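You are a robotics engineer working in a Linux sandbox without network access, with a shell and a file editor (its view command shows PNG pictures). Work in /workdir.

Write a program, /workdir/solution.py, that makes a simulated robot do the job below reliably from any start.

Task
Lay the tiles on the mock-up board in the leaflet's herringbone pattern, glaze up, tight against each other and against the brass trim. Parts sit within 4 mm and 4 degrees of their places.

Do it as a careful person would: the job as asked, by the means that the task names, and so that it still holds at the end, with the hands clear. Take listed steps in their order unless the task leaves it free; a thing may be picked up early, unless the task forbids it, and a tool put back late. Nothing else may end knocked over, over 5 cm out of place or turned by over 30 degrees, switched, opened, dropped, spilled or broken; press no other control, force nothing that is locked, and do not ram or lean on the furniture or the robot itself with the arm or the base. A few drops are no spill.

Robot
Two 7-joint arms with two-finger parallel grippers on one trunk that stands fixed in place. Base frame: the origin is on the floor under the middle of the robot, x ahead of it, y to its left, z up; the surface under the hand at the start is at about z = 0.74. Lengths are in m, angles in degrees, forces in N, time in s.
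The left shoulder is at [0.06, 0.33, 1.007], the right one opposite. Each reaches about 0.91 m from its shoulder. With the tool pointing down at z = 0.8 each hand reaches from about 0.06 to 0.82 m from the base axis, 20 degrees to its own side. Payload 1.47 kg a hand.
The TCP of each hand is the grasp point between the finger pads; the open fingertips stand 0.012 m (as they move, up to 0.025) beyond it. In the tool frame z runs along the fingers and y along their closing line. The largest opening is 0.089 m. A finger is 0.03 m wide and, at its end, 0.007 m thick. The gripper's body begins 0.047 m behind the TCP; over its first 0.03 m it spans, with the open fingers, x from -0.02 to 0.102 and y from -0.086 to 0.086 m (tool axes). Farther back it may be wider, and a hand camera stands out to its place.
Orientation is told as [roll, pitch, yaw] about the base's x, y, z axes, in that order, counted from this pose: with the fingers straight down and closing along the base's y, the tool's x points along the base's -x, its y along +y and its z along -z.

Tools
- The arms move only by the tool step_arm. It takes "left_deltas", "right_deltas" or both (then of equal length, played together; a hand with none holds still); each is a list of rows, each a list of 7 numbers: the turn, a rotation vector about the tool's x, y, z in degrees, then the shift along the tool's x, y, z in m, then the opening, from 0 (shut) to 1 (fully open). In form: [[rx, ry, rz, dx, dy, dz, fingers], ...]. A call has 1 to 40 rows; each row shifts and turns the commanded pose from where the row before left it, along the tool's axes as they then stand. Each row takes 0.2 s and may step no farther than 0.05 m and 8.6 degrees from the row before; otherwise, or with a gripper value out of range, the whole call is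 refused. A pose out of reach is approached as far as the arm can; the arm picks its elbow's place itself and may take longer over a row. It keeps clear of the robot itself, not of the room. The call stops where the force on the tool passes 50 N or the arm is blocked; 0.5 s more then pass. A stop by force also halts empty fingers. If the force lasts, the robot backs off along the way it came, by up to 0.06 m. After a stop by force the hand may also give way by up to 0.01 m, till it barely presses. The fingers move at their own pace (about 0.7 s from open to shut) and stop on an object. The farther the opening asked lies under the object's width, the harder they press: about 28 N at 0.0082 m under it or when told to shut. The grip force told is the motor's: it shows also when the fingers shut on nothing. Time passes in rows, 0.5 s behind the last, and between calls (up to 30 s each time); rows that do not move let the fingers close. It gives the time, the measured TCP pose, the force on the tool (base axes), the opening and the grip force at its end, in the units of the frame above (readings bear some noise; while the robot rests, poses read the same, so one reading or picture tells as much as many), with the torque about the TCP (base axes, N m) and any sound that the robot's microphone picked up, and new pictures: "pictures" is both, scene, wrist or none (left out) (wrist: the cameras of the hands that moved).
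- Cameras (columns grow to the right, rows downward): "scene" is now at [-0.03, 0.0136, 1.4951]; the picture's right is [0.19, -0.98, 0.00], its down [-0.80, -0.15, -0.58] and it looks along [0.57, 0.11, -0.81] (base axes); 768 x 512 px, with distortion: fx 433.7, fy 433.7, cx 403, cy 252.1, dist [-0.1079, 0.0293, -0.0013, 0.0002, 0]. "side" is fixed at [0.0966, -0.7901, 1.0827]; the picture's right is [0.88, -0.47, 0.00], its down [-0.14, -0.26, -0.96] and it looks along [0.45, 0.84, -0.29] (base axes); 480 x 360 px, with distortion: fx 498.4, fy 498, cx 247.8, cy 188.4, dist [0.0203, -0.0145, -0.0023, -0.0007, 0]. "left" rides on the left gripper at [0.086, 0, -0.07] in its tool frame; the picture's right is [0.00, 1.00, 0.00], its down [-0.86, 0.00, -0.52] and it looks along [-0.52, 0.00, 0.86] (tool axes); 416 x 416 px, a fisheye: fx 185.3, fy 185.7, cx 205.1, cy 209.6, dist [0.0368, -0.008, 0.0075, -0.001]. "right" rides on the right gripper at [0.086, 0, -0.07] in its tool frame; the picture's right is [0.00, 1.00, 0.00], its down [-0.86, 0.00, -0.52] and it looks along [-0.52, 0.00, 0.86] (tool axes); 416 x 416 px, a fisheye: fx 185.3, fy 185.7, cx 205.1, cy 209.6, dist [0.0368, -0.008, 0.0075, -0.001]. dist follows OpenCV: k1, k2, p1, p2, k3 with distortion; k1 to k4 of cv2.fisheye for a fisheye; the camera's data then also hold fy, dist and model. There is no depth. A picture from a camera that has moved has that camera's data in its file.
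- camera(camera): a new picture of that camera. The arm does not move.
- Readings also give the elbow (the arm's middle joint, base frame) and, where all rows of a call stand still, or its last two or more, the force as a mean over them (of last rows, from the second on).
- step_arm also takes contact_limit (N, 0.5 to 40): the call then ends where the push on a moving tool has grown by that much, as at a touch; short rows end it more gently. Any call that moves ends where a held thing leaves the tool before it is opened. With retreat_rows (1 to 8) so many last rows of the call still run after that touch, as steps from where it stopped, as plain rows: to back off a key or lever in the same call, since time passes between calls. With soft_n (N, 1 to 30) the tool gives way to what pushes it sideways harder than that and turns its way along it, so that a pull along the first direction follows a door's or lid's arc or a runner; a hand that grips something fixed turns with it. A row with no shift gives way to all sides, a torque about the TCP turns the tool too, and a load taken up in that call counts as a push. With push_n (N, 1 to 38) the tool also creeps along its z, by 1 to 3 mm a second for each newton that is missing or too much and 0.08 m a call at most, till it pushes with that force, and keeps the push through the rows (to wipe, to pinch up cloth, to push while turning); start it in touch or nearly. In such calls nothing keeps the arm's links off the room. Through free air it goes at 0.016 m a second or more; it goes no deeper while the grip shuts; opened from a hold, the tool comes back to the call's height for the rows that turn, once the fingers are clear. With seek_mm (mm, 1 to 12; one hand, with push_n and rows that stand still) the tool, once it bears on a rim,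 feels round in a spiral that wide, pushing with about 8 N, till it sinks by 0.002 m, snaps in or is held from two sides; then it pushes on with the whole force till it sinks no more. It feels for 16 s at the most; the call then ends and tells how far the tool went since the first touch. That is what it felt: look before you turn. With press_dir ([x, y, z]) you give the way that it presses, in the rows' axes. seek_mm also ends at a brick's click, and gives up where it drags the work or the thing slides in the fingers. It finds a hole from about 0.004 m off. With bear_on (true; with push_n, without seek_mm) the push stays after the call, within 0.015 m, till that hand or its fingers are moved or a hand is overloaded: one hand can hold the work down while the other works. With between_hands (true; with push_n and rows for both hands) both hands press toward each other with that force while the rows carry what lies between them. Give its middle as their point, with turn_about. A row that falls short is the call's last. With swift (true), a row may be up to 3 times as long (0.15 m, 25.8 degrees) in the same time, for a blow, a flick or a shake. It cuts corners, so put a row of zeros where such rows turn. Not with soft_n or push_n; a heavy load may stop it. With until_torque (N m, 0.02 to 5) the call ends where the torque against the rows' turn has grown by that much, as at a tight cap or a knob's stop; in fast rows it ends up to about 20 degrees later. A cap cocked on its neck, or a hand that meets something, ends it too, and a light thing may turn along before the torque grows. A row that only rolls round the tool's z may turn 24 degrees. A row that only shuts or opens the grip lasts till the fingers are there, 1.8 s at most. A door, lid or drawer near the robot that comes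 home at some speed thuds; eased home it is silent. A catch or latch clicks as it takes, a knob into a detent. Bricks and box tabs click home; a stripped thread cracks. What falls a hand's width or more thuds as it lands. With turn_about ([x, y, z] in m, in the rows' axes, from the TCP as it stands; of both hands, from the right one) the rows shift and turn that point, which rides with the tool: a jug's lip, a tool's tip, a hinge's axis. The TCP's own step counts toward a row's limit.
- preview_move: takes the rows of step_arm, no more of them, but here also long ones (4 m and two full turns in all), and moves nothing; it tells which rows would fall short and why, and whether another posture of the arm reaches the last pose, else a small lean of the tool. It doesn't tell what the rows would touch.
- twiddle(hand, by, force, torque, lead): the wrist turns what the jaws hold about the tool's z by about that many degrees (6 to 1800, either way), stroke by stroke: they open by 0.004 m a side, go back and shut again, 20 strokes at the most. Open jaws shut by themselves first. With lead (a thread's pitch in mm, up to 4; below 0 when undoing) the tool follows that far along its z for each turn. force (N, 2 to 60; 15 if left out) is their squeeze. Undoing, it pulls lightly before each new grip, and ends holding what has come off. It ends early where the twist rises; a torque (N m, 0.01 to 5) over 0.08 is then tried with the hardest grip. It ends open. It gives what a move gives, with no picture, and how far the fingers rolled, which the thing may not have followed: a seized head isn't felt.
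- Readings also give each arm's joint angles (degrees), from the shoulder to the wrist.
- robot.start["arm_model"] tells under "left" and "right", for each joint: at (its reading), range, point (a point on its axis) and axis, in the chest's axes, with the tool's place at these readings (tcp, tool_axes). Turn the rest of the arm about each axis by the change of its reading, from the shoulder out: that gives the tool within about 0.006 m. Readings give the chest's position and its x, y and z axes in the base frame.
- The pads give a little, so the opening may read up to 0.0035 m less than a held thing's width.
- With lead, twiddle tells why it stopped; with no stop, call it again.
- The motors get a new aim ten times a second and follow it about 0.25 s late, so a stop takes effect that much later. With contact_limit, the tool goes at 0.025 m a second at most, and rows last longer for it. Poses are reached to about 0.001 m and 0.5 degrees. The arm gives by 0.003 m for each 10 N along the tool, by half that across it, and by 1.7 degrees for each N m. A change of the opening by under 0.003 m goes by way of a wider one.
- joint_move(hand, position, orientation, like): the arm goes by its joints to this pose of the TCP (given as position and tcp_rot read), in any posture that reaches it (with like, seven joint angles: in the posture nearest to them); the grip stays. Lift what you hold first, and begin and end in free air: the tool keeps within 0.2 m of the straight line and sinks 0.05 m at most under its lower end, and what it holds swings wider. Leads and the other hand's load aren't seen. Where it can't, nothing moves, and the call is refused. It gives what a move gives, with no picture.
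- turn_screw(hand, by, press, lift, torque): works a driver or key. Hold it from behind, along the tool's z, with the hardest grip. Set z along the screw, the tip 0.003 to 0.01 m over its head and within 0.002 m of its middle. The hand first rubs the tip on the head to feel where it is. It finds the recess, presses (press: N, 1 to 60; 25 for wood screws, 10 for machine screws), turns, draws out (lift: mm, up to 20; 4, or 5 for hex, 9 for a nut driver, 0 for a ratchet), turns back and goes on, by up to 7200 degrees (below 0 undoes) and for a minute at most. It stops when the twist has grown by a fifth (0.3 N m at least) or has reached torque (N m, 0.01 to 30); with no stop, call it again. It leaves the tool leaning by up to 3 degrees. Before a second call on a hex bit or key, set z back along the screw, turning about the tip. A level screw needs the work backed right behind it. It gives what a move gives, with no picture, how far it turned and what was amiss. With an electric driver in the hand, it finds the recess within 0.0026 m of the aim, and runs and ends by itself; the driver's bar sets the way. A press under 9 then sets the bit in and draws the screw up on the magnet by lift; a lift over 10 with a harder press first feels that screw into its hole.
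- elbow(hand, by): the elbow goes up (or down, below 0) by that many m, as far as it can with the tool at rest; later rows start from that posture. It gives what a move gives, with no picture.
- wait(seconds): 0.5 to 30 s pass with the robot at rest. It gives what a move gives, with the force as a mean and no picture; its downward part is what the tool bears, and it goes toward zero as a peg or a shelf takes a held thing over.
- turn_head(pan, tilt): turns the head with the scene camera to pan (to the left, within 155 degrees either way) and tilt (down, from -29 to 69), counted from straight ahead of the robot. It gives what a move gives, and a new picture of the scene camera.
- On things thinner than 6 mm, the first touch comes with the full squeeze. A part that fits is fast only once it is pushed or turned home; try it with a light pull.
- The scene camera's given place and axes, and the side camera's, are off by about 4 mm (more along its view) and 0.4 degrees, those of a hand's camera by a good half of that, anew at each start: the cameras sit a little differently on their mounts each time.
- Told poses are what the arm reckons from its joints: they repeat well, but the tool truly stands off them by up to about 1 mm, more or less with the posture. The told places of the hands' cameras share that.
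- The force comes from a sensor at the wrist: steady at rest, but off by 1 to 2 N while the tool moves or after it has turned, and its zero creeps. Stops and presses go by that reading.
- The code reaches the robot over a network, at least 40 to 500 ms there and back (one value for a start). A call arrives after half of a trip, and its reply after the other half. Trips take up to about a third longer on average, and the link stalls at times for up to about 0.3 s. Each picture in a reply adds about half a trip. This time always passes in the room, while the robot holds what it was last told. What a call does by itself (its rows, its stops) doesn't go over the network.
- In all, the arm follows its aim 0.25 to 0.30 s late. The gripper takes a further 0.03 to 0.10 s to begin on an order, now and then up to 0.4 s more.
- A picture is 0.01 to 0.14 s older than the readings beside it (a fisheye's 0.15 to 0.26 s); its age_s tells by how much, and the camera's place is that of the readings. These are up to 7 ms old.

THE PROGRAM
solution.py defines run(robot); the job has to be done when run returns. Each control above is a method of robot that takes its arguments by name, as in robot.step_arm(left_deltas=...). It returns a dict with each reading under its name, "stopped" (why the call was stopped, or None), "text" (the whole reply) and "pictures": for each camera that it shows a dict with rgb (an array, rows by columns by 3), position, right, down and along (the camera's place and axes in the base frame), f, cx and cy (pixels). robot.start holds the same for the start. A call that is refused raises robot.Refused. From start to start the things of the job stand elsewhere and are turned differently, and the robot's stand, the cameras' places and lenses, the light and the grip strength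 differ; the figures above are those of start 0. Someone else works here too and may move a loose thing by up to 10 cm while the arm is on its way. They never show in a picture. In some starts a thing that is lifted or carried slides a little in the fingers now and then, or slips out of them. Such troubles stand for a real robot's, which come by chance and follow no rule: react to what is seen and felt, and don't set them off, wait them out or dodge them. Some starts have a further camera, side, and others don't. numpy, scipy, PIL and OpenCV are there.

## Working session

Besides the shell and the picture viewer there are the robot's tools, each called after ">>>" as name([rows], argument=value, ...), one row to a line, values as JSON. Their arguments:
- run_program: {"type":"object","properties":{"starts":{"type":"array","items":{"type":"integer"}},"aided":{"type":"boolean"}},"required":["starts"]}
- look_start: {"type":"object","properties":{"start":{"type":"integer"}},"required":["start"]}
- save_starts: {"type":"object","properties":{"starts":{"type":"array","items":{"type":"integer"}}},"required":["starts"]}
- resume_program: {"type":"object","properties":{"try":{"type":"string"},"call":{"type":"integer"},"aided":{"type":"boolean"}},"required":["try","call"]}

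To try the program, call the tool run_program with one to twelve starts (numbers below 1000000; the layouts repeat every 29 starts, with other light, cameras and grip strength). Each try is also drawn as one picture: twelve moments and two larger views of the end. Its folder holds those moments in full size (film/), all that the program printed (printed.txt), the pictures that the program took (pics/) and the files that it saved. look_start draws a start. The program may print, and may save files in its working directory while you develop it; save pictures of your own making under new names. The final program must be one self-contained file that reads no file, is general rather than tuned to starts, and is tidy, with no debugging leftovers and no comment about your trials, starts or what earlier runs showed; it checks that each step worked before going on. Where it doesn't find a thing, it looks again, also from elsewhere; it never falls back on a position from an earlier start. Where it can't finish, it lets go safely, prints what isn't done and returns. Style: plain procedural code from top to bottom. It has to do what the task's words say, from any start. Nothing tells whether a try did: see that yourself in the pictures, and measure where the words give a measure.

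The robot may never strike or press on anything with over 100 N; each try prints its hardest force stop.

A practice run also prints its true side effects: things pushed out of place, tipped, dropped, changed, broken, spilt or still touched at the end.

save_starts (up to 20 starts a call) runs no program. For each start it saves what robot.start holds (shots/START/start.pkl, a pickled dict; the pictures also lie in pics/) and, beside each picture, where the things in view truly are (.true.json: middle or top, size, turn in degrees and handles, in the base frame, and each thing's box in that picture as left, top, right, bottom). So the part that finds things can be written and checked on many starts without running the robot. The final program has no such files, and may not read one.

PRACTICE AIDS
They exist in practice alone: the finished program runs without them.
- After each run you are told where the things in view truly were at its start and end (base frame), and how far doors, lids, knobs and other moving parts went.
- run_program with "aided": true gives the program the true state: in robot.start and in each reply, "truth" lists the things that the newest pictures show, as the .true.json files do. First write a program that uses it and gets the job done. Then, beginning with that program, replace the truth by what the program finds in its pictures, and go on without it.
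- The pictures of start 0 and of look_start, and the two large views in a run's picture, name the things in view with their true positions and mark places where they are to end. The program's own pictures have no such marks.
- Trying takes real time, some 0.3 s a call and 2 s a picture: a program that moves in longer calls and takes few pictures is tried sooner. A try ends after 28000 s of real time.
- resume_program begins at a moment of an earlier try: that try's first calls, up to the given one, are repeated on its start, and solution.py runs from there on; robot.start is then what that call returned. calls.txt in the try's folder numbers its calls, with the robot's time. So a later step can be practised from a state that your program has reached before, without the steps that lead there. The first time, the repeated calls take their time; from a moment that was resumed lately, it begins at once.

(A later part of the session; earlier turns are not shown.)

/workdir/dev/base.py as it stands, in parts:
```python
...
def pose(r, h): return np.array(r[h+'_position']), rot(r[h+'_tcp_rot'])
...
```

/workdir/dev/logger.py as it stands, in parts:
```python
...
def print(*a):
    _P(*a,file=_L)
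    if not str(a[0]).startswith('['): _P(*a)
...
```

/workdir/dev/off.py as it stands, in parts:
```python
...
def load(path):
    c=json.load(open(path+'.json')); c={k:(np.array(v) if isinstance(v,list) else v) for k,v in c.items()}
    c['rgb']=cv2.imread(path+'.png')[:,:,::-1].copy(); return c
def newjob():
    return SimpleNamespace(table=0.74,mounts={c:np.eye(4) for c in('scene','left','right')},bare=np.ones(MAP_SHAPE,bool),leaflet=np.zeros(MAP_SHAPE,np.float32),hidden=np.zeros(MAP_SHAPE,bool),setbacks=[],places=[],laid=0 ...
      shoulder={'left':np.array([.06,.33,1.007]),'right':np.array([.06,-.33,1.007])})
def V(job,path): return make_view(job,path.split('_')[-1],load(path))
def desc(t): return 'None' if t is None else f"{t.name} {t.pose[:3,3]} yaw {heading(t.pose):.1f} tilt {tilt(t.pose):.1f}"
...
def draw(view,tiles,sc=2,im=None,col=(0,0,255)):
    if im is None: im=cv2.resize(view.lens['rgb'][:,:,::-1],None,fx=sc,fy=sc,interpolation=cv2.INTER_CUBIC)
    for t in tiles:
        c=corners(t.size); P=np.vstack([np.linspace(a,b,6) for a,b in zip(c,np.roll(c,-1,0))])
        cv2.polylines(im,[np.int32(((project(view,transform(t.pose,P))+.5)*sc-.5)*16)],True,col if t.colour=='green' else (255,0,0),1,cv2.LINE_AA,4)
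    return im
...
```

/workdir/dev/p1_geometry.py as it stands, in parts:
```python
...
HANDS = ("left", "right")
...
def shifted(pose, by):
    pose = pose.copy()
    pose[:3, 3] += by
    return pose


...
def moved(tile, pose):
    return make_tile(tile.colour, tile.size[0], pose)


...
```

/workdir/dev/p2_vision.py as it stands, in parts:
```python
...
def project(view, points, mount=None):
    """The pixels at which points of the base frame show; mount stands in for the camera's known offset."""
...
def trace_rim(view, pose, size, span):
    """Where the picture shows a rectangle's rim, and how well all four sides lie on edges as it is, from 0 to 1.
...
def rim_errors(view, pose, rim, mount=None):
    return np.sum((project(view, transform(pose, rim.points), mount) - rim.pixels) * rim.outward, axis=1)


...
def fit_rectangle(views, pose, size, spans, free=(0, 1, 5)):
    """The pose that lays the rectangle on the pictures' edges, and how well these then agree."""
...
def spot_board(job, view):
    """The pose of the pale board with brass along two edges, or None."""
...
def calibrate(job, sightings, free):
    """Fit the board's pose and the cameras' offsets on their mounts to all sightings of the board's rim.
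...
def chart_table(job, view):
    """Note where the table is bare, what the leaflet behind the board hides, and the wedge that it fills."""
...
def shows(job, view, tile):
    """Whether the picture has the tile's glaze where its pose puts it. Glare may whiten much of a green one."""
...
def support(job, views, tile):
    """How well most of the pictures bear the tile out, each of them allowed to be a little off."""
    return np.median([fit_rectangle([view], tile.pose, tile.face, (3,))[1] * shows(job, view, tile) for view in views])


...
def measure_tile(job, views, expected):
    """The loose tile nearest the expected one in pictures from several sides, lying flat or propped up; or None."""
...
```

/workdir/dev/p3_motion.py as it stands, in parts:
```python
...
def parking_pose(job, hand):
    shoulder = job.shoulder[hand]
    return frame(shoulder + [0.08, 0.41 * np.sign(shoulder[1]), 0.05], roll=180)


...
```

>>> run_program(starts=[2906,41207,99331,158020,227746,346113,470958,583402,719875,864290])

```text
start 2906: the program ran to its end; ended at 1020 s after 385 calls; force stops 0; side effects: none; picture: runs/032_start2906/film.png
truly, at the start (base frame, m): green half tile middle [0.771, -0.018, 0.745], turned -179.0 degrees; white backsplash tile middle [0.669, 0.52, 0.745], turned 177.0 degrees; white backsplash tile middle [0.777, 0.075, 0.745], turned -177.0 degrees; white half tile middle [0.359, 0.106, 0.745], turned -135.0 degrees; green half tile middle [0.847, 0.649, 0.745], turned 69.0 degrees; green backsplash tile middle [0.456, 0.675, 0.745], turned -175.0 degrees; green backsplash tile middle [0.661, 0.045, 0.745], turned -107.0 degrees; green backsplash tile middle [0.398, 0.455, 0.745], turned -89.0 degrees; green half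 tile middle [0.494, 0.778, 0.745], turned 126.0 degrees; white half tile middle [0.524, -0.184, 0.745], turned -82.0 degrees; white backsplash tile middle [0.579, 0.034, 0.745], turned -87.0 degrees; white backsplash tile middle [0.745, 0.695, 0.745], turned -91.0 degrees; white backsplash tile middle [0.535, 0.552, 0.745], turned -99.0 degrees; green half tile middle [0.443, 0.088, 0.745], turned -85.0 degrees; green backsplash tile middle [0.637, 0.636, 0.745], turned 135.0 degrees; tile leaflet middle [0.872, 0.358, 0.873], turned -80.0 degrees
truly, at the end (base frame, m): green half tile middle [0.685, 0.226, 0.763], turned -90.0 degrees; white backsplash tile middle [0.586, 0.251, 0.763], turned 90.0 degrees; white backsplash tile middle [0.636, 0.201, 0.763], turned -90.0 degrees; white half tile middle [0.586, 0.425, 0.763], turned -90.0 degrees; green half tile middle [0.536, 0.227, 0.763], turned 180.0 degrees; green backsplash tile middle [0.561, 0.177, 0.763], turned 180.0 degrees; green backsplash tile middle [0.611, 0.326, 0.763], turned 0.0 degrees; green backsplash tile middle [0.561, 0.376, 0.763], turned 0.0 degrees; green half tile middle [0.537, 0.425, 0.763], turned 90.0 degrees; white half tile middle [0.685, 0.177, 0.763], turned -90.0 degrees; white backsplash tile middle [0.636, 0.4, 0.763], turned -90.0 degrees; white backsplash tile middle [0.536, 0.301, 0.763], turned 90.0 degrees; white backsplash tile middle [0.685, 0.351, 0.763], turned -90.0 degrees; green half tile middle [0.685, 0.425, 0.763], turned -90.0 degrees; green backsplash tile middle [0.66, 0.276, 0.763], turned 180.0 degrees
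Setback: the white tile slipped out of the fingers
All 15 tiles are laid and checked.

start 41207: the program ran to its end; ended at 1137 s after 425 calls; force stops 0; side effects: none; picture: runs/032_start41207/film.png
truly, at the start (base frame, m): green half tile middle [0.688, -0.384, 0.745], turned -144.0 degrees; white backsplash tile middle [0.784, 0.148, 0.745], turned -92.0 degrees; white backsplash tile middle [0.751, -0.263, 0.745], turned 92.0 degrees; white half tile middle [0.402, -0.197, 0.745], turned -92.0 degrees; green half tile middle [0.741, 0.273, 0.745], turned -97.0 degrees; green backsplash tile middle [0.343, 0.436, 0.745], turned -153.0 degrees; green backsplash tile middle [0.64, -0.254, 0.745], turned -103.0 degrees; green backsplash tile middle [0.334, 0.216, 0.745], turned -176.0 degrees; green half tile middle [0.689, 0.455, 0.745], turned -88.0 degrees; white half tile middle [0.466, -0.467, 0.745], turned -44.0 degrees; white backsplash tile middle [0.536, -0.272, 0.745], turned -48.0 degrees; white backsplash tile middle [0.79, 0.392, 0.745], turned 59.0 degrees; white backsplash tile middle [0.497, 0.324, 0.745], turned -57.0 degrees; green half tile middle [0.361, -0.313, 0.745], turned 25.0 degrees; green backsplash tile middle [0.637, 0.296, 0.745], turned -78.0 degrees
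truly, at the end (base frame, m): green half tile middle [0.685, -0.073, 0.763], turned -90.0 degrees; white backsplash tile middle [0.536, 0.001, 0.763], turned -90.0 degrees; white backsplash tile middle [0.636, 0.101, 0.763], turned 90.0 degrees; white half tile middle [0.586, 0.126, 0.763], turned 0.0 degrees; green half tile middle [0.685, 0.126, 0.763], turned -90.0 degrees; green backsplash tile middle [0.56, -0.123, 0.763], turned 180.0 degrees; green backsplash tile middle [0.611, 0.026, 0.763], turned 180.0 degrees; green backsplash tile middle [0.66, -0.024, 0.763], turned -180.0 degrees; green half tile middle [0.536, 0.126, 0.763], turned -90.0 degrees; white half tile middle [0.685, -0.123, 0.763], turned 0.0 degrees; white backsplash tile middle [0.636, -0.098, 0.763], turned -90.0 degrees; white backsplash tile middle [0.585, -0.048, 0.763], turned 90.0 degrees; white backsplash tile middle [0.685, 0.051, 0.763], turned -90.0 degrees; green half tile middle [0.536, -0.073, 0.763], turned 0.0 degrees; green backsplash tile middle [0.561, 0.076, 0.763], turned 0.0 degrees
Setback: the white tile slipped out of the fingers
All 15 tiles are laid and checked.

start 99331: the program ran to its end; ended at 1175 s after 425 calls; force stops 0; side effects: none; picture: runs/032_start99331/film.png
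truly, at the start (base frame, m): green half tile middle [0.771, -0.018, 0.745], turned -179.0 degrees; white backsplash tile middle [0.669, 0.52, 0.745], turned 177.0 degrees; white backsplash tile middle [0.777, 0.075, 0.745], turned -177.0 degrees; white half tile middle [0.359, 0.106, 0.745], turned -135.0 degrees; green half tile middle [0.847, 0.649, 0.745], turned 69.0 degrees; green backsplash tile middle [0.456, 0.675, 0.745], turned -175.0 degrees; green backsplash tile middle [0.661, 0.045, 0.745], turned -107.0 degrees; green backsplash tile middle [0.398, 0.455, 0.745], turned -89.0 degrees; green half tile middle [0.494, 0.778, 0.745], turned 126.0 degrees; white half tile middle [0.524, -0.184, 0.745], turned -82.0 degrees; white backsplash tile middle [0.579, 0.034, 0.745], turned -87.0 degrees; white backsplash tile middle [0.745, 0.695, 0.745], turned -91.0 degrees; white backsplash tile middle [0.535, 0.552, 0.745], turned -99.0 degrees; green half tile middle [0.443, 0.088, 0.745], turned -85.0 degrees; green backsplash tile middle [0.637, 0.636, 0.745], turned 135.0 degrees
truly, at the end (base frame, m): green half tile middle [0.685, 0.226, 0.763], turned -90.0 degrees; white backsplash tile middle [0.586, 0.251, 0.763], turned 90.0 degrees; white backsplash tile middle [0.636, 0.201, 0.763], turned -90.0 degrees; white half tile middle [0.586, 0.425, 0.763], turned -90.0 degrees; green half tile middle [0.536, 0.227, 0.763], turned 0.0 degrees; green backsplash tile middle [0.561, 0.176, 0.763], turned -180.0 degrees; green backsplash tile middle [0.611, 0.326, 0.763], turned 0.0 degrees; green backsplash tile middle [0.561, 0.376, 0.763], turned 0.0 degrees; green half tile middle [0.537, 0.425, 0.763], turned 90.0 degrees; white half tile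 middle [0.685, 0.177, 0.763], turned -90.0 degrees; white backsplash tile middle [0.636, 0.4, 0.763], turned -90.0 degrees; white backsplash tile middle [0.535, 0.301, 0.763], turned -90.0 degrees; white backsplash tile middle [0.685, 0.351, 0.763], turned -90.0 degrees; green half tile middle [0.685, 0.425, 0.763], turned -90.0 degrees; green backsplash tile middle [0.66, 0.276, 0.763], turned 180.0 degrees
Setback: the white tile slipped out of the fingers
Setback: the white tile slipped out of the fingers
Setback: the white tile slipped out of the fingers
Setback: the green half tile slipped out of the fingers
All 15 tiles are laid and checked.

start 158020: the program ran to its end; ended at 1150 s after 390 calls; force stops 0; side effects: none; picture: runs/032_start158020/film.png
truly, at the start (base frame, m): green half tile middle [0.592, -0.362, 0.745], turned 92.0 degrees; white backsplash tile middle [0.659, 0.367, 0.745], turned -90.0 degrees; white backsplash tile middle [0.866, -0.149, 0.745], turned -79.0 degrees; white half tile middle [0.441, -0.145, 0.745], turned -40.0 degrees; green half tile middle [0.752, 0.311, 0.745], turned 142.0 degrees; green backsplash tile middle [0.411, 0.493, 0.745], turned 129.0 degrees; green backsplash tile middle [0.725, -0.151, 0.745], turned -92.0 degrees; green backsplash tile middle [0.394, 0.275, 0.745], turned -33.0 degrees; green half tile middle [0.469, 0.385, 0.745], turned -15.0 degrees; white half tile middle [0.76, -0.249, 0.745], turned -104.0 degrees; white backsplash tile middle [0.61, -0.151, 0.745], turned -102.0 degrees; white backsplash tile middle [0.828, 0.471, 0.745], turned 105.0 degrees; white backsplash tile middle [0.57, 0.368, 0.745], turned -90.0 degrees; green half tile middle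 [0.345, -0.202, 0.745], turned -107.0 degrees; green backsplash tile middle [0.715, 0.514, 0.745], turned -114.0 degrees
truly, at the end (base frame, m): green half tile middle [0.685, 0.027, 0.763], turned 90.0 degrees; white backsplash tile middle [0.685, 0.151, 0.763], turned -90.0 degrees; white backsplash tile middle [0.585, 0.052, 0.763], turned -90.0 degrees; white half tile middle [0.586, 0.226, 0.763], turned 0.0 degrees; green half tile middle [0.685, 0.226, 0.763], turned -180.0 degrees; green backsplash tile middle [0.66, 0.076, 0.763], turned -180.0 degrees; green backsplash tile middle [0.611, 0.126, 0.763], turned 180.0 degrees; green backsplash tile middle [0.561, 0.176, 0.763], turned 0.0 degrees; green half tile middle [0.536, 0.226, 0.763], turned 0.0 degrees; white half tile middle [0.685, -0.024, 0.763], turned -90.0 degrees; white backsplash tile middle [0.636, 0.002, 0.763], turned -90.0 degrees; white backsplash tile middle [0.536, 0.101, 0.763], turned 90.0 degrees; white backsplash tile middle [0.636, 0.201, 0.763], turned -90.0 degrees; green half tile middle [0.535, 0.027, 0.763], turned -90.0 degrees; green backsplash tile middle [0.561, -0.023, 0.763], turned -180.0 degrees
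All 15 tiles are laid and checked.

start 227746: the program ran to its end; ended at 930 s after 352 calls; force stops 0; side effects: none; picture: runs/032_start227746/film.png
truly, at the start (base frame, m): green half tile middle [0.602, -0.298, 0.745], turned -14.0 degrees; white backsplash tile middle [0.672, 0.356, 0.745], turned -96.0 degrees; white backsplash tile middle [0.765, -0.108, 0.745], turned -136.0 degrees; white half tile middle [0.324, -0.101, 0.745], turned 78.0 degrees; green half tile middle [0.755, 0.329, 0.745], turned 127.0 degrees; green backsplash tile middle [0.443, 0.515, 0.745], turned -79.0 degrees; green backsplash tile middle [0.658, -0.167, 0.745], turned -98.0 degrees; green backsplash tile middle [0.391, 0.283, 0.745], turned 66.0 degrees; green half tile middle [0.597, 0.489, 0.745], turned -180.0 degrees; white half tile middle [0.428, -0.201, 0.745], turned -130.0 degrees; white backsplash tile middle [0.533, -0.178, 0.745], turned -136.0 degrees; white backsplash tile middle [0.754, 0.503, 0.745], turned 70.0 degrees; white backsplash tile middle [0.495, 0.352, 0.745], turned -74.0 degrees; green half tile middle [0.339, -0.193, 0.745], turned -152.0 degrees; green backsplash tile middle [0.662, 0.502, 0.745], turned -90.0 degrees
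truly, at the end (base frame, m): green half tile middle [0.685, 0.027, 0.763], turned 0.0 degrees; white backsplash tile middle [0.685, 0.151, 0.763], turned -90.0 degrees; white backsplash tile middle [0.536, 0.101, 0.763], turned -90.0 degrees; white half tile middle [0.685, -0.023, 0.763], turned 90.0 degrees; green half tile middle [0.685, 0.226, 0.763], turned 90.0 degrees; green backsplash tile middle [0.561, -0.024, 0.763], turned -180.0 degrees; green backsplash tile middle [0.611, 0.126, 0.763], turned 180.0 degrees; green backsplash tile middle [0.561, 0.176, 0.763], turned 180.0 degrees; green half tile middle [0.536, 0.226, 0.763], turned 180.0 degrees; white half tile middle [0.586, 0.226, 0.763], turned -90.0 degrees; white backsplash tile middle [0.636, 0.001, 0.763], turned -90.0 degrees; white backsplash tile middle [0.585, 0.052, 0.763], turned 90.0 degrees; white backsplash tile middle [0.636, 0.201, 0.763], turned -90.0 degrees; green half tile middle [0.536, 0.027, 0.763], turned 180.0 degrees; green backsplash tile middle [0.66, 0.076, 0.763], turned 0.0 degrees
Setback: the fingers did not close on the white tile
All 15 tiles are laid and checked.

start 346113: the program ran to its end; ended at 1174 s after 415 calls; force stops 0; side effects: none; picture: runs/032_start346113/film.png
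truly, at the start (base frame, m): green half tile middle [0.688, -0.384, 0.745], turned -144.0 degrees; white backsplash tile middle [0.784, 0.148, 0.745], turned -92.0 degrees; white backsplash tile middle [0.751, -0.263, 0.745], turned 92.0 degrees; white half tile middle [0.402, -0.197, 0.745], turned -92.0 degrees; green half tile middle [0.741, 0.273, 0.745], turned -97.0 degrees; green backsplash tile middle [0.343, 0.436, 0.745], turned -153.0 degrees; green backsplash tile middle [0.64, -0.254, 0.745], turned -103.0 degrees; green backsplash tile middle [0.334, 0.216, 0.745], turned -176.0 degrees; green half tile middle [0.689, 0.455, 0.745], turned -88.0 degrees; white half tile middle [0.466, -0.467, 0.745], turned -44.0 degrees; white backsplash tile middle [0.536, -0.272, 0.745], turned -48.0 degrees; white backsplash tile middle [0.79, 0.392, 0.745], turned 59.0 degrees; white backsplash tile middle [0.497, 0.324, 0.745], turned -57.0 degrees; green half tile middle [0.361, -0.313, 0.745], turned 25.0 degrees; green backsplash tile middle [0.637, 0.296, 0.745], turned -78.0 degrees
truly, at the end (base frame, m): green half tile middle [0.685, -0.073, 0.763], turned -90.0 degrees; white backsplash tile middle [0.535, 0.001, 0.763], turned -90.0 degrees; white backsplash tile middle [0.636, -0.098, 0.763], turned 90.0 degrees; white half tile middle [0.586, 0.126, 0.763], turned -90.0 degrees; green half tile middle [0.536, 0.126, 0.763], turned -90.0 degrees; green backsplash tile middle [0.66, -0.024, 0.763], turned -180.0 degrees; green backsplash tile middle [0.561, 0.076, 0.763], turned 180.0 degrees; green backsplash tile middle [0.611, 0.026, 0.763], turned 180.0 degrees; green half tile middle [0.685, 0.126, 0.763], turned -90.0 degrees; white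 half tile middle [0.685, -0.123, 0.763], turned 0.0 degrees; white backsplash tile middle [0.585, -0.048, 0.763], turned -90.0 degrees; white backsplash tile middle [0.636, 0.101, 0.763], turned 90.0 degrees; white backsplash tile middle [0.685, 0.051, 0.763], turned -90.0 degrees; green half tile middle [0.536, -0.073, 0.763], turned 90.0 degrees; green backsplash tile middle [0.561, -0.123, 0.763], turned 0.0 degrees
Setback: the fingers did not close on the green half tile
Setback: the white tile slipped out of the fingers
Setback: the green tile slipped out of the fingers
Setback: the green half tile slipped out of the fingers
All 15 tiles are laid and checked.

start 470958: the program ran to its end; ended at 1554 s after 555 calls; force stops 0; side effects: none; picture: runs/032_start470958/film.png
truly, at the start (base frame, m): green half tile middle [0.688, -0.384, 0.745], turned -144.0 degrees; white backsplash tile middle [0.784, 0.148, 0.745], turned -92.0 degrees; white backsplash tile middle [0.751, -0.264, 0.745], turned 92.0 degrees; white half tile middle [0.402, -0.197, 0.745], turned -92.0 degrees; green half tile middle [0.741, 0.272, 0.745], turned -97.0 degrees; green backsplash tile middle [0.343, 0.436, 0.745], turned -153.0 degrees; green backsplash tile middle [0.64, -0.254, 0.745], turned -103.0 degrees; green backsplash tile middle [0.334, 0.216, 0.745], turned -176.0 degrees; green half tile middle [0.689, 0.455, 0.745], turned -88.0 degrees; white half tile middle [0.466, -0.468, 0.745], turned -44.0 degrees; white backsplash tile middle [0.535, -0.272, 0.745], turned -48.0 degrees; white backsplash tile middle [0.79, 0.391, 0.745], turned 59.0 degrees; white backsplash tile middle [0.497, 0.323, 0.745], turned -57.0 degrees; green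 half tile middle [0.361, -0.313, 0.745], turned 25.0 degrees; green backsplash tile middle [0.637, 0.296, 0.745], turned -78.0 degrees
truly, at the end (base frame, m): green half tile middle [0.685, -0.074, 0.763], turned -90.0 degrees; white backsplash tile middle [0.536, 0.001, 0.763], turned -90.0 degrees; white backsplash tile middle [0.636, 0.1, 0.763], turned 90.0 degrees; white half tile middle [0.586, 0.125, 0.763], turned -90.0 degrees; green half tile middle [0.536, -0.073, 0.763], turned 180.0 degrees; green backsplash tile middle [0.561, -0.124, 0.763], turned -180.0 degrees; green backsplash tile middle [0.611, 0.026, 0.763], turned 180.0 degrees; green backsplash tile middle [0.66, -0.024, 0.763], turned -180.0 degrees; green half tile middle [0.685, 0.125, 0.763], turned -90.0 degrees; white half tile middle [0.685, -0.123, 0.763], turned 0.0 degrees; white backsplash tile middle [0.636, -0.099, 0.763], turned -90.0 degrees; white backsplash tile middle [0.585, -0.049, 0.763], turned 90.0 degrees; white backsplash tile middle [0.685, 0.051, 0.763], turned -90.0 degrees; green half tile middle [0.536, 0.125, 0.763], turned 0.0 degrees; green backsplash tile middle [0.561, 0.076, 0.763], turned 0.0 degrees
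Setback: the fingers did not close on the green half tile
Setback: no hand gets at the white tile
Setback: no hand gets at the white tile
Setback: no hand gets at the white tile
Setback: no hand gets at the white tile
Setback: the white tile is not where it was
Setback: the white tile is not where it was
Setback: the green tile is not where it was
Setback: the white tile is not where it was
Setback: the white tile is not where it was
Setback: no tile to go on with is in sight and within reach
Setback: the white tile is not where it was
Setback: no tile to go on with is in sight and within reach
Setback: no tile to go on with is in sight and within reach
Setback: no tile to go on with is in sight and within reach
Setback: no tile to go on with is in sight and within reach
Setback: no tile to go on with is in sight and within reach
Not done: 0 of 15 tiles are not laid; the rest may not be tight.

start 583402: the program ran to its end; ended at 1050 s after 396 calls; force stops 0; side effects: none; picture: runs/032_start583402/film.png
truly, at the start (base frame, m): green half tile middle [0.602, -0.298, 0.745], turned -14.0 degrees; white backsplash tile middle [0.672, 0.356, 0.745], turned -96.0 degrees; white backsplash tile middle [0.765, -0.108, 0.745], turned -136.0 degrees; white half tile middle [0.324, -0.101, 0.745], turned 78.0 degrees; green half tile middle [0.755, 0.329, 0.745], turned 127.0 degrees; green backsplash tile middle [0.443, 0.515, 0.745], turned -79.0 degrees; green backsplash tile middle [0.658, -0.167, 0.745], turned -98.0 degrees; green backsplash tile middle [0.391, 0.283, 0.745], turned 66.0 degrees; green half tile middle [0.597, 0.489, 0.745], turned -180.0 degrees; white half tile middle [0.428, -0.201, 0.745], turned -130.0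 degrees; white backsplash tile middle [0.533, -0.178, 0.745], turned -136.0 degrees; white backsplash tile middle [0.754, 0.503, 0.745], turned 70.0 degrees; white backsplash tile middle [0.495, 0.352, 0.745], turned -74.0 degrees; green half tile middle [0.339, -0.193, 0.745], turned -152.0 degrees; green backsplash tile middle [0.662, 0.502, 0.745], turned -90.0 degrees
truly, at the end (base frame, m): green half tile middle [0.685, 0.027, 0.763], turned 0.0 degrees; white backsplash tile middle [0.685, 0.151, 0.763], turned -90.0 degrees; white backsplash tile middle [0.536, 0.101, 0.763], turned -90.0 degrees; white half tile middle [0.685, -0.023, 0.763], turned 90.0 degrees; green half tile middle [0.685, 0.226, 0.763], turned 90.0 degrees; green backsplash tile middle [0.56, -0.023, 0.763], turned 180.0 degrees; green backsplash tile middle [0.611, 0.126, 0.763], turned 180.0 degrees; green backsplash tile middle [0.561, 0.176, 0.763], turned 180.0 degrees; green half tile middle [0.536, 0.226, 0.763], turned 180.0 degrees; white half tile middle [0.586, 0.226, 0.763], turned -90.0 degrees; white backsplash tile middle [0.636, 0.001, 0.763], turned -90.0 degrees; white backsplash tile middle [0.585, 0.052, 0.763], turned 90.0 degrees; white backsplash tile middle [0.636, 0.201, 0.763], turned -90.0 degrees; green half tile middle [0.535, 0.027, 0.763], turned 180.0 degrees; green backsplash tile middle [0.66, 0.076, 0.763], turned 0.0 degrees
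Setback: the green half tile is not where it was
Setback: the green half tile is not where it was
Setback: the green half tile is not where it was
Setback: a finger met something beside the white tile
All 15 tiles are laid and checked.

start 719875: the program ran to its end; ended at 1381 s after 508 calls; force stops 0; side effects: none; picture: runs/032_start719875/film.png
truly, at the start (base frame, m): green half tile middle [0.596, -0.334, 0.745], turned 152.0 degrees; white backsplash tile middle [0.682, 0.339, 0.745], turned -167.0 degrees; white backsplash tile middle [0.774, -0.208, 0.745], turned -98.0 degrees; white half tile middle [0.308, -0.127, 0.745], turned -110.0 degrees; green half tile middle [0.801, 0.206, 0.745], turned 4.0 degrees; green backsplash tile middle [0.408, 0.496, 0.745], turned -164.0 degrees; green backsplash tile middle [0.661, -0.207, 0.745], turned -92.0 degrees; green backsplash tile middle [0.402, 0.302, 0.745], turned -105.0 degrees; green half tile middle [0.548, 0.509, 0.745], turned 8.0 degrees; white half tile middle [0.494, -0.382, 0.745], turned 21.0 degrees; white backsplash tile middle [0.593, -0.201, 0.745], turned 91.0 degrees; white backsplash tile middle [0.823, 0.533, 0.745], turned 72.0 degrees; white backsplash tile middle [0.566, 0.315, 0.745], turned 115.0 degrees; green half tile middle [0.467, -0.221, 0.745], turned -38.0 degrees; green backsplash tile middle [0.702, 0.459, 0.745], turned -91.0 degrees
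truly, at the end (base frame, m): green half tile middle [0.685, -0.024, 0.763], turned -180.0 degrees; white backsplash tile middle [0.636, 0.15, 0.763], turned 90.0 degrees; white backsplash tile middle [0.636, -0.049, 0.763], turned -90.0 degrees; white half tile middle [0.586, 0.175, 0.763], turned 180.0 degrees; green half tile middle [0.536, -0.023, 0.763], turned 0.0 degrees; green backsplash tile middle [0.66, 0.026, 0.763], turned -180.0 degrees; green backsplash tile middle [0.561, -0.074, 0.763], turned -180.0 degrees; green backsplash tile middle [0.56, 0.126, 0.763], turned 0.0 degrees; green half tile middle [0.685, 0.175, 0.763], turned 0.0 degrees; white half tile middle [0.685, -0.073, 0.763], turned 0.0 degrees; white backsplash tile middle [0.586, 0.001, 0.763], turned 90.0 degrees; white backsplash tile middle [0.536, 0.051, 0.763], turned -90.0 degrees; white backsplash tile middle [0.685, 0.101, 0.763], turned 90.0 degrees; green half tile middle [0.536, 0.175, 0.763], turned 0.0 degrees; green backsplash tile middle [0.611, 0.076, 0.763], turned 0.0 degrees
Setback: the green tile slipped out of the fingers
Setback: the green half tile slipped out of the fingers
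Setback: the green half tile slipped out of the fingers
Setback: the white tile slipped out of the fingers
Setback: a finger met something beside the upturned tile
Setback: a finger met something beside the white tile
Setback: the green tile slipped out of the fingers
All 15 tiles are laid and checked.

start 864290: the program ran to its end; ended at 996 s after 380 calls; force stops 0; side effects: none; picture: runs/032_start864290/film.png
truly, at the start (base frame, m): green half tile middle [0.669, -0.216, 0.745], turned -112.0 degrees; white backsplash tile middle [0.722, 0.41, 0.745], turned 77.0 degrees; white backsplash tile middle [0.817, -0.084, 0.745], turned -144.0 degrees; white half tile middle [0.431, -0.116, 0.745], turned -123.0 degrees; green half tile middle [0.809, 0.393, 0.745], turned 6.0 degrees; green backsplash tile middle [0.414, 0.579, 0.745], turned 120.0 degrees; green backsplash tile middle [0.71, -0.112, 0.745], turned -89.0 degrees; green backsplash tile middle [0.461, 0.313, 0.745], turned -54.0 degrees; green half tile middle [0.592, 0.541, 0.745], turned -97.0 degrees; white half tile middle [0.553, -0.356, 0.745], turned -120.0 degrees; white backsplash tile middle [0.563, -0.089, 0.745], turned -13.0 degrees; white backsplash tile middle [0.843, 0.555, 0.745], turned 126.0 degrees; white backsplash tile middle [0.592, 0.437, 0.745], turned -120.0 degrees; green half tile middle [0.519, -0.193, 0.745], turned 158.0 degrees; green backsplash tile middle [0.717, 0.572, 0.745], turned -114.0 degrees
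truly, at the end (base frame, m): green half tile middle [0.586, 0.077, 0.763], turned -90.0 degrees; white backsplash tile middle [0.735, 0.201, 0.763], turned 90.0 degrees; white backsplash tile middle [0.635, 0.102, 0.763], turned -90.0 degrees; white half tile middle [0.636, 0.276, 0.763], turned -90.0 degrees; green half tile middle [0.735, 0.077, 0.763], turned 0.0 degrees; green backsplash tile middle [0.661, 0.176, 0.763], turned 180.0 degrees; green backsplash tile middle [0.71, 0.126, 0.763], turned -180.0 degrees; green backsplash tile middle [0.611, 0.226, 0.763], turned 0.0 degrees; green half tile middle [0.735, 0.276, 0.763], turned -90.0 degrees; white half tile middle [0.735, 0.027, 0.763], turned -180.0 degrees; white backsplash tile middle [0.686, 0.052, 0.763], turned 90.0 degrees; white backsplash tile middle [0.586, 0.151, 0.763], turned -90.0 degrees; white backsplash tile middle [0.686, 0.251, 0.763], turned -90.0 degrees; green half tile middle [0.586, 0.276, 0.763], turned 180.0 degrees; green backsplash tile middle [0.61, 0.027, 0.763], turned 180.0 degrees
All 15 tiles are laid and checked.
```

```bash
cd /workdir; cat > dev/seq.py <<'E'
import glob,json,sys
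fs=sorted(glob.glob(f'/workdir/runs/{sys.argv[1]}/pics/*.json'),key=lambda f:int(f.split('/')[-1].split('_')[0]))
line=''
for f in fs:
    c=json.load(open(f)); n=f.split('/')[-1][:-5]
    if not int(sys.argv[2])<=int(n.split('_')[0])<=int(sys.argv[3]): continue
    if 'scene' in n: print(line); line=n[:5]+':'
    else: line+=' %s(%.2f,%.2f)'%(n[:5],*c['position'][:2])
print(line)
E
python3 dev/seq.py 032_start470958 370 500; python3 dev/seq.py 032_start583402 20 110
```

```text
371_s:
372_s:
373_s:
374_s:
375_s:
376_s: 377_l(0.45,0.36) 378_l(0.42,0.48) 379_l(0.30,0.51) 380_l(0.42,0.47) 381_l(0.36,0.35)
384_s:
385_s:
386_s:
387_s:
388_s:
389_s: 390_l(0.45,0.36) 391_l(0.42,0.48) 392_l(0.30,0.51) 393_l(0.42,0.47) 394_l(0.36,0.35)
397_s: 398_l(0.42,0.48) 399_l(0.30,0.51) 400_l(0.42,0.47) 401_l(0.36,0.35)
404_s:
405_s:
406_s:
407_s:
408_s:
409_s: 410_l(0.45,0.36) 411_l(0.42,0.48) 412_l(0.30,0.51) 413_l(0.42,0.47) 414_l(0.36,0.35)
417_s:
418_s:
419_s:
420_s:
421_s:
422_s: 423_l(0.44,0.36) 424_l(0.73,0.35) 425_l(0.40,-0.05) 426_l(0.72,-0.03) 429_r(0.44,-0.35) 430_r(0.73,-0.35)
433_s: 434_l(0.42,0.48) 435_l(0.30,0.51) 436_l(0.42,0.47) 437_l(0.36,0.35)
440_s: 441_l(0.86,0.27) 446_l(0.57,0.25) 449_l(0.57,0.25)
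452_s: 453_l(0.85,0.13) 457_l(0.82,0.22) 458_l(0.82,0.22) 463_l(0.52,-0.11) 466_l(0.52,-0.11) 475_l(0.50,-0.08)
480_s: 481_l(0.57,0.22) 486_l(0.52,-0.18) 489_l(0.52,-0.18) 498_l(0.50,-0.16)

025_s: 026_l(0.81,0.26) 033_l(0.66,0.12) 037_l(0.66,0.12) 038_l(0.61,0.13) 039_l(0.73,0.19) 041_l(0.65,0.29)
045_s: 046_l(0.73,0.19) 048_l(0.65,0.30) 049_l(0.73,0.19) 051_l(0.61,0.13)
055_s: 056_l(0.73,0.19) 058_l(0.65,0.30) 059_l(0.73,0.19) 060_l(0.61,0.13)
065_s: 066_l(0.74,0.19) 067_l(0.61,0.13) 069_l(0.73,0.19) 070_l(0.65,0.29) 075_l(0.71,0.20) 076_l(0.71,0.20) 077_l(0.59,0.14) 079_l(0.70,0.20) 080_l(0.62,0.30) 091_l(0.77,0.19)
095_s: 096_l(0.55,0.04) 097_l(0.67,0.08) 098_l(0.61,0.19) 100_l(0.68,0.44) 105_l(0.66,0.22) 109_l(0.66,0.22)
```

```bash
cd /workdir && python3 dev/seq.py 032_start470958 500 640; python3 - <<'E'
import cv2,numpy as np
R='runs/032_start470958/pics/';Q='runs/032_start583402/pics/'
a=[cv2.imread(R+'397_scene.png')[96:],cv2.imread(R+'398_left.png'),cv2.imread(R+'377_left.png')[:,:64]]
b=[cv2.imread(Q+f) for f in ('037_left.png','038_left.png','039_left.png')]
cv2.imwrite('pics/z.png',np.vstack([np.hstack(a),np.hstack(b)]))
E
```

```text
501_s: 502_l(0.42,0.48) 507_l(0.63,-0.14) 510_l(0.63,-0.14) 519_l(0.50,-0.21)
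522_s:
523_s:
524_s:
525_s:
526_s:
527_s: 528_l(0.45,0.36) 529_l(0.73,0.35) 530_l(0.40,-0.05) 531_l(0.72,-0.03) 534_r(0.44,-0.35) 535_r(0.73,-0.35)
538_s:
539_s:
540_s:
541_s:
542_s:
543_s: 544_l(0.44,0.36) 545_l(0.73,0.35) 546_l(0.40,-0.05) 547_l(0.72,-0.03) 550_r(0.44,-0.36) 551_r(0.73,-0.35)
554_s:
555_s:
556_s:
557_s:
558_s:
559_s: 560_l(0.45,0.36) 561_l(0.73,0.35) 562_l(0.41,-0.05) 563_l(0.72,-0.03) 566_r(0.44,-0.35) 567_r(0.73,-0.35)
570_s:
571_s:
572_s:
573_s:
574_s:
575_s: 576_l(0.45,0.36) 577_l(0.73,0.35) 578_l(0.40,-0.05) 579_l(0.72,-0.03) 582_r(0.44,-0.35) 583_r(0.73,-0.35)
586_s:
587_s:
588_s:
589_s:
590_s:
591_s: 592_l(0.45,0.36) 593_l(0.73,0.35) 594_l(0.40,-0.05) 595_l(0.72,-0.03) 598_r(0.44,-0.35) 599_r(0.73,-0.35)
```

View /workdir/pics/z.png

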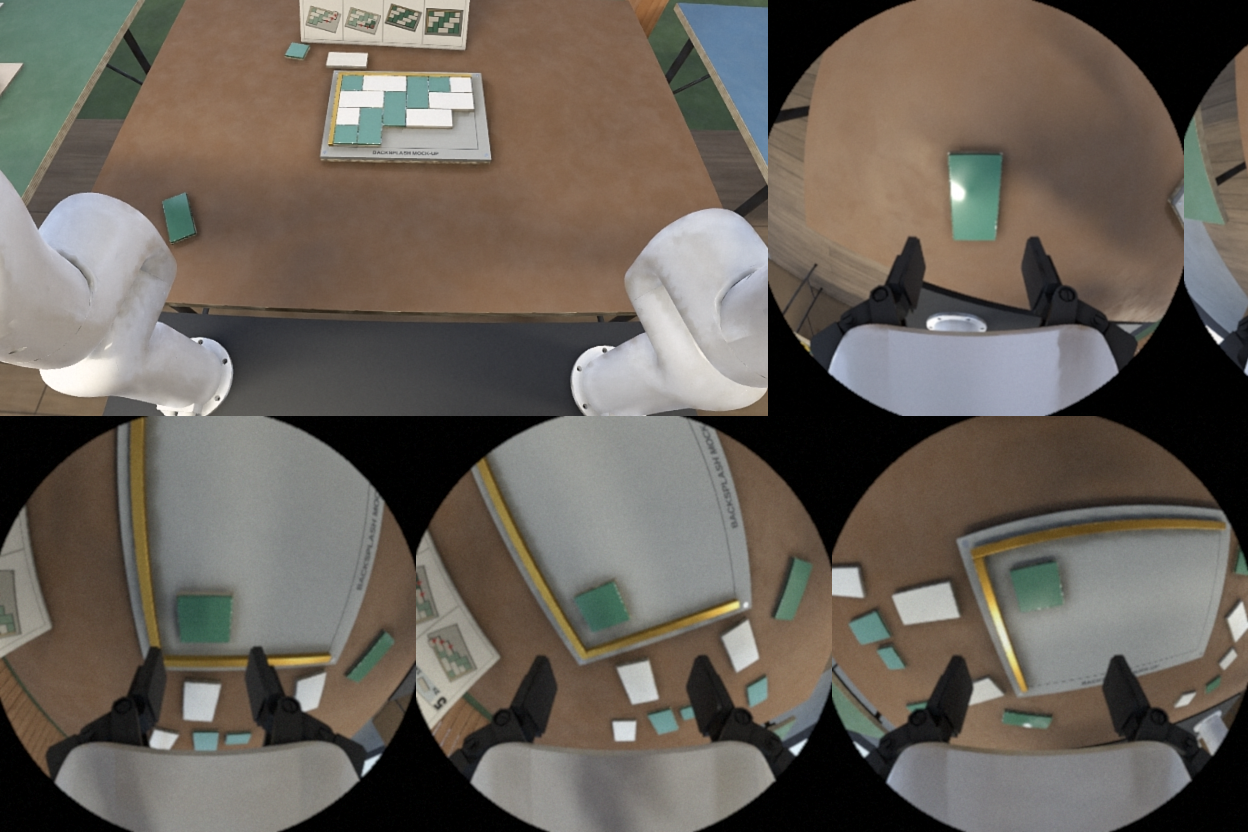

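```bash
cd /workdir && cat > dev/t55.py <<'E'
exec(open('/workdir/dev/off.py').read())
def setup(run):
    fs=[f[:-4] for f in sorted(glob.glob(f'/workdir/runs/{run}/pics/*.png'),key=lambda f:int(f.split('/')[-1].split('_')[0]))]
    sc=[i for i,f in enumerate(fs) if 'scene' in f]
    job=newjob(); v=V(job,fs[sc[1]]); job.board=spot_board(job,v); chart_table(job,v); S=[(v,job.board)]
    for f in fs[sc[1]+1:sc[2]]:
        v=V(job,f); b=spot_board(job,v)
        if b is not None: S.append((v,b))
    calibrate(job,S,(0,1,2,5)); job.board[2,3]=.758; calibrate(job,S,(0,1,5))
    job.working=None; job.aim={h:parking_pose(job,h) for h in HANDS}
    return job,{int(f.split('/')[-1].split('_')[0]):f for f in fs}
if __name__=='__main__':
    job,F=setup('032_start583402'); p=job.places[0]; t=moved(p,shifted(p.pose,[-.021,-.021,0])); ims=[]
    for n in (37,38,39,41,46):
        v=V(job,F[n]); pose,a=fit_rectangle([v],t.pose,t.face,(7,4,3)); u=moved(t,pose); r=trace_rim(v,pose,t.face,3)
        print(n,round(a,2),shows(job,v,u),(pose[:3,3]-t.pose[:3,3])*1000,rim_errors(v,pose,r).round(1)[::3])
        im=draw(v,[u],4); c=np.int32(project(v,pose[:3,3])*4)
        for q in r.pixels: cv2.circle(im,tuple(np.int32((q+.5)*4)),1,(0,255,255),-1)
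        ims.append(im[c[1]-150:c[1]+150,c[0]-150:c[0]+150])
    cv2.imwrite('/workdir/pics/z.png',np.hstack(ims))
    vs=[V(job,F[n]) for n in (38,39,41)]; print(desc(measure_tile(job,vs,t)),support(job,vs,t), desc(moved(t,fit_rectangle(vs,t.pose,t.face,(10,7,4,3),range(6))[0])))
E
python3 dev/t55.py
```

```text
37 0.57 True [ 0.3834 -0.925   0.    ] [ 0.2  0.3 -0.3 -0.2 -0.9  0.3  1.2  1.8  0.9 -2.  -2.  -1.   0.1  1. ]
38 0.39 True [ 1.3601 -0.6387  0.    ] [ 1.1  0.8 -0.   0.5 -1.4 -1.6  0.   0.   0.5  0.4  0.3  1.6]
39 0.43 True [ 0.071  -0.5855  0.    ] [ 0.5 -1.4  0.7  0.2 -1.  -0.7  0.1 -0.1 -0.1  0.1]
41 0.87 True [ 0.6341 -1.3897  0.    ] [ 0.3 -0.1 -0.7  0.3  0.1  0.1  0.3  1.4  0.4 -0.1 -0.3 -0.2  0.6  0.5  0.1]
46 0.54 True [-0.3886 -2.1338  0.    ] [ 0.1  1.   3.1 -0.2  0.   1.2 -0.4  0.5 -0.1 -0.3 -0.3  0.2]
None 0.4218140021600646 green half tile [0.6644 0.2037 0.7688] yaw 0.6 tilt 2.3
```

View /workdir/pics/z.png

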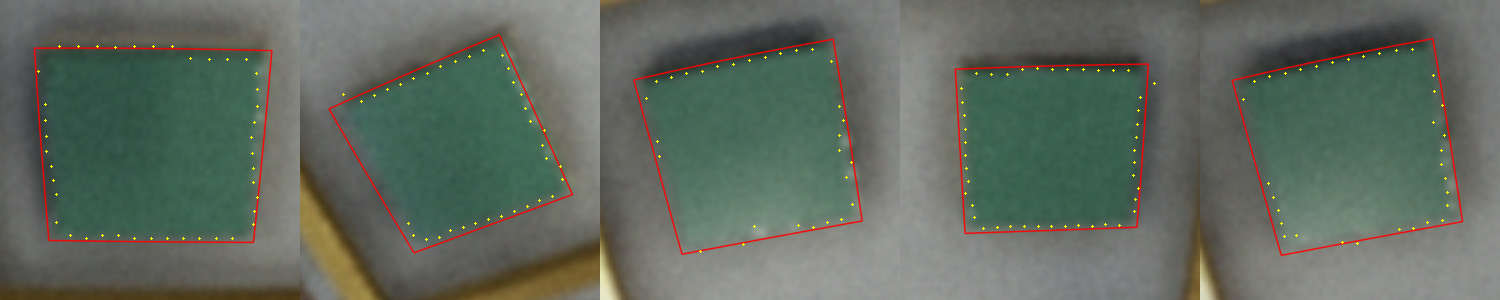

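```bash
cd /workdir; ls; ls dev; md5sum solution.py; wc -l dev/p*_*.py
```

```text
dev
pics
runs
shots
solution.py
start0
summ.py
bak12
bak13
bak14
bak15
base.py
build.sh
cal7.pkl
cam.py
ed.py
endcheck.py
ends.py
flip.py
inject.py
kin.py
layouts.pkl
lg.sh
logger.py
mkrestore.py
mont.py
mot.py
off.py
old1
old2
p1_geometry.py
p2_vision.py
p3_motion.py
p4_plan.py
p5_job.py
probe.py
probe2.py
r0.pkl
r1.pkl
restore.py
sb.sh
seq.py
show.py
t1.py
t10.py
t11.py
t12.py
t13.py
t14.py
t15.py
t16.py
t17.py
t18.py
t19.py
t2.py
t20.py
t21.py
t22.py
t23.py
t24.py
t25.py
t26.py
t27.py
t3.py
t30.py
t31.py
t32.py
t33.py
t34.py
t35.py
t36.py
t4.py
t5.py
t50.py
t51.py
t52.py
t53.py
t54.py
t55.py
t6.py
t7.py
t8.py
t9.py
c9bddaf2287a8155f80d400034e1f9f1  solution.py
  207 dev/p1_geometry.py
  402 dev/p2_vision.py
  199 dev/p3_motion.py
  246 dev/p4_plan.py
  386 dev/p5_job.py
 1440 total
```

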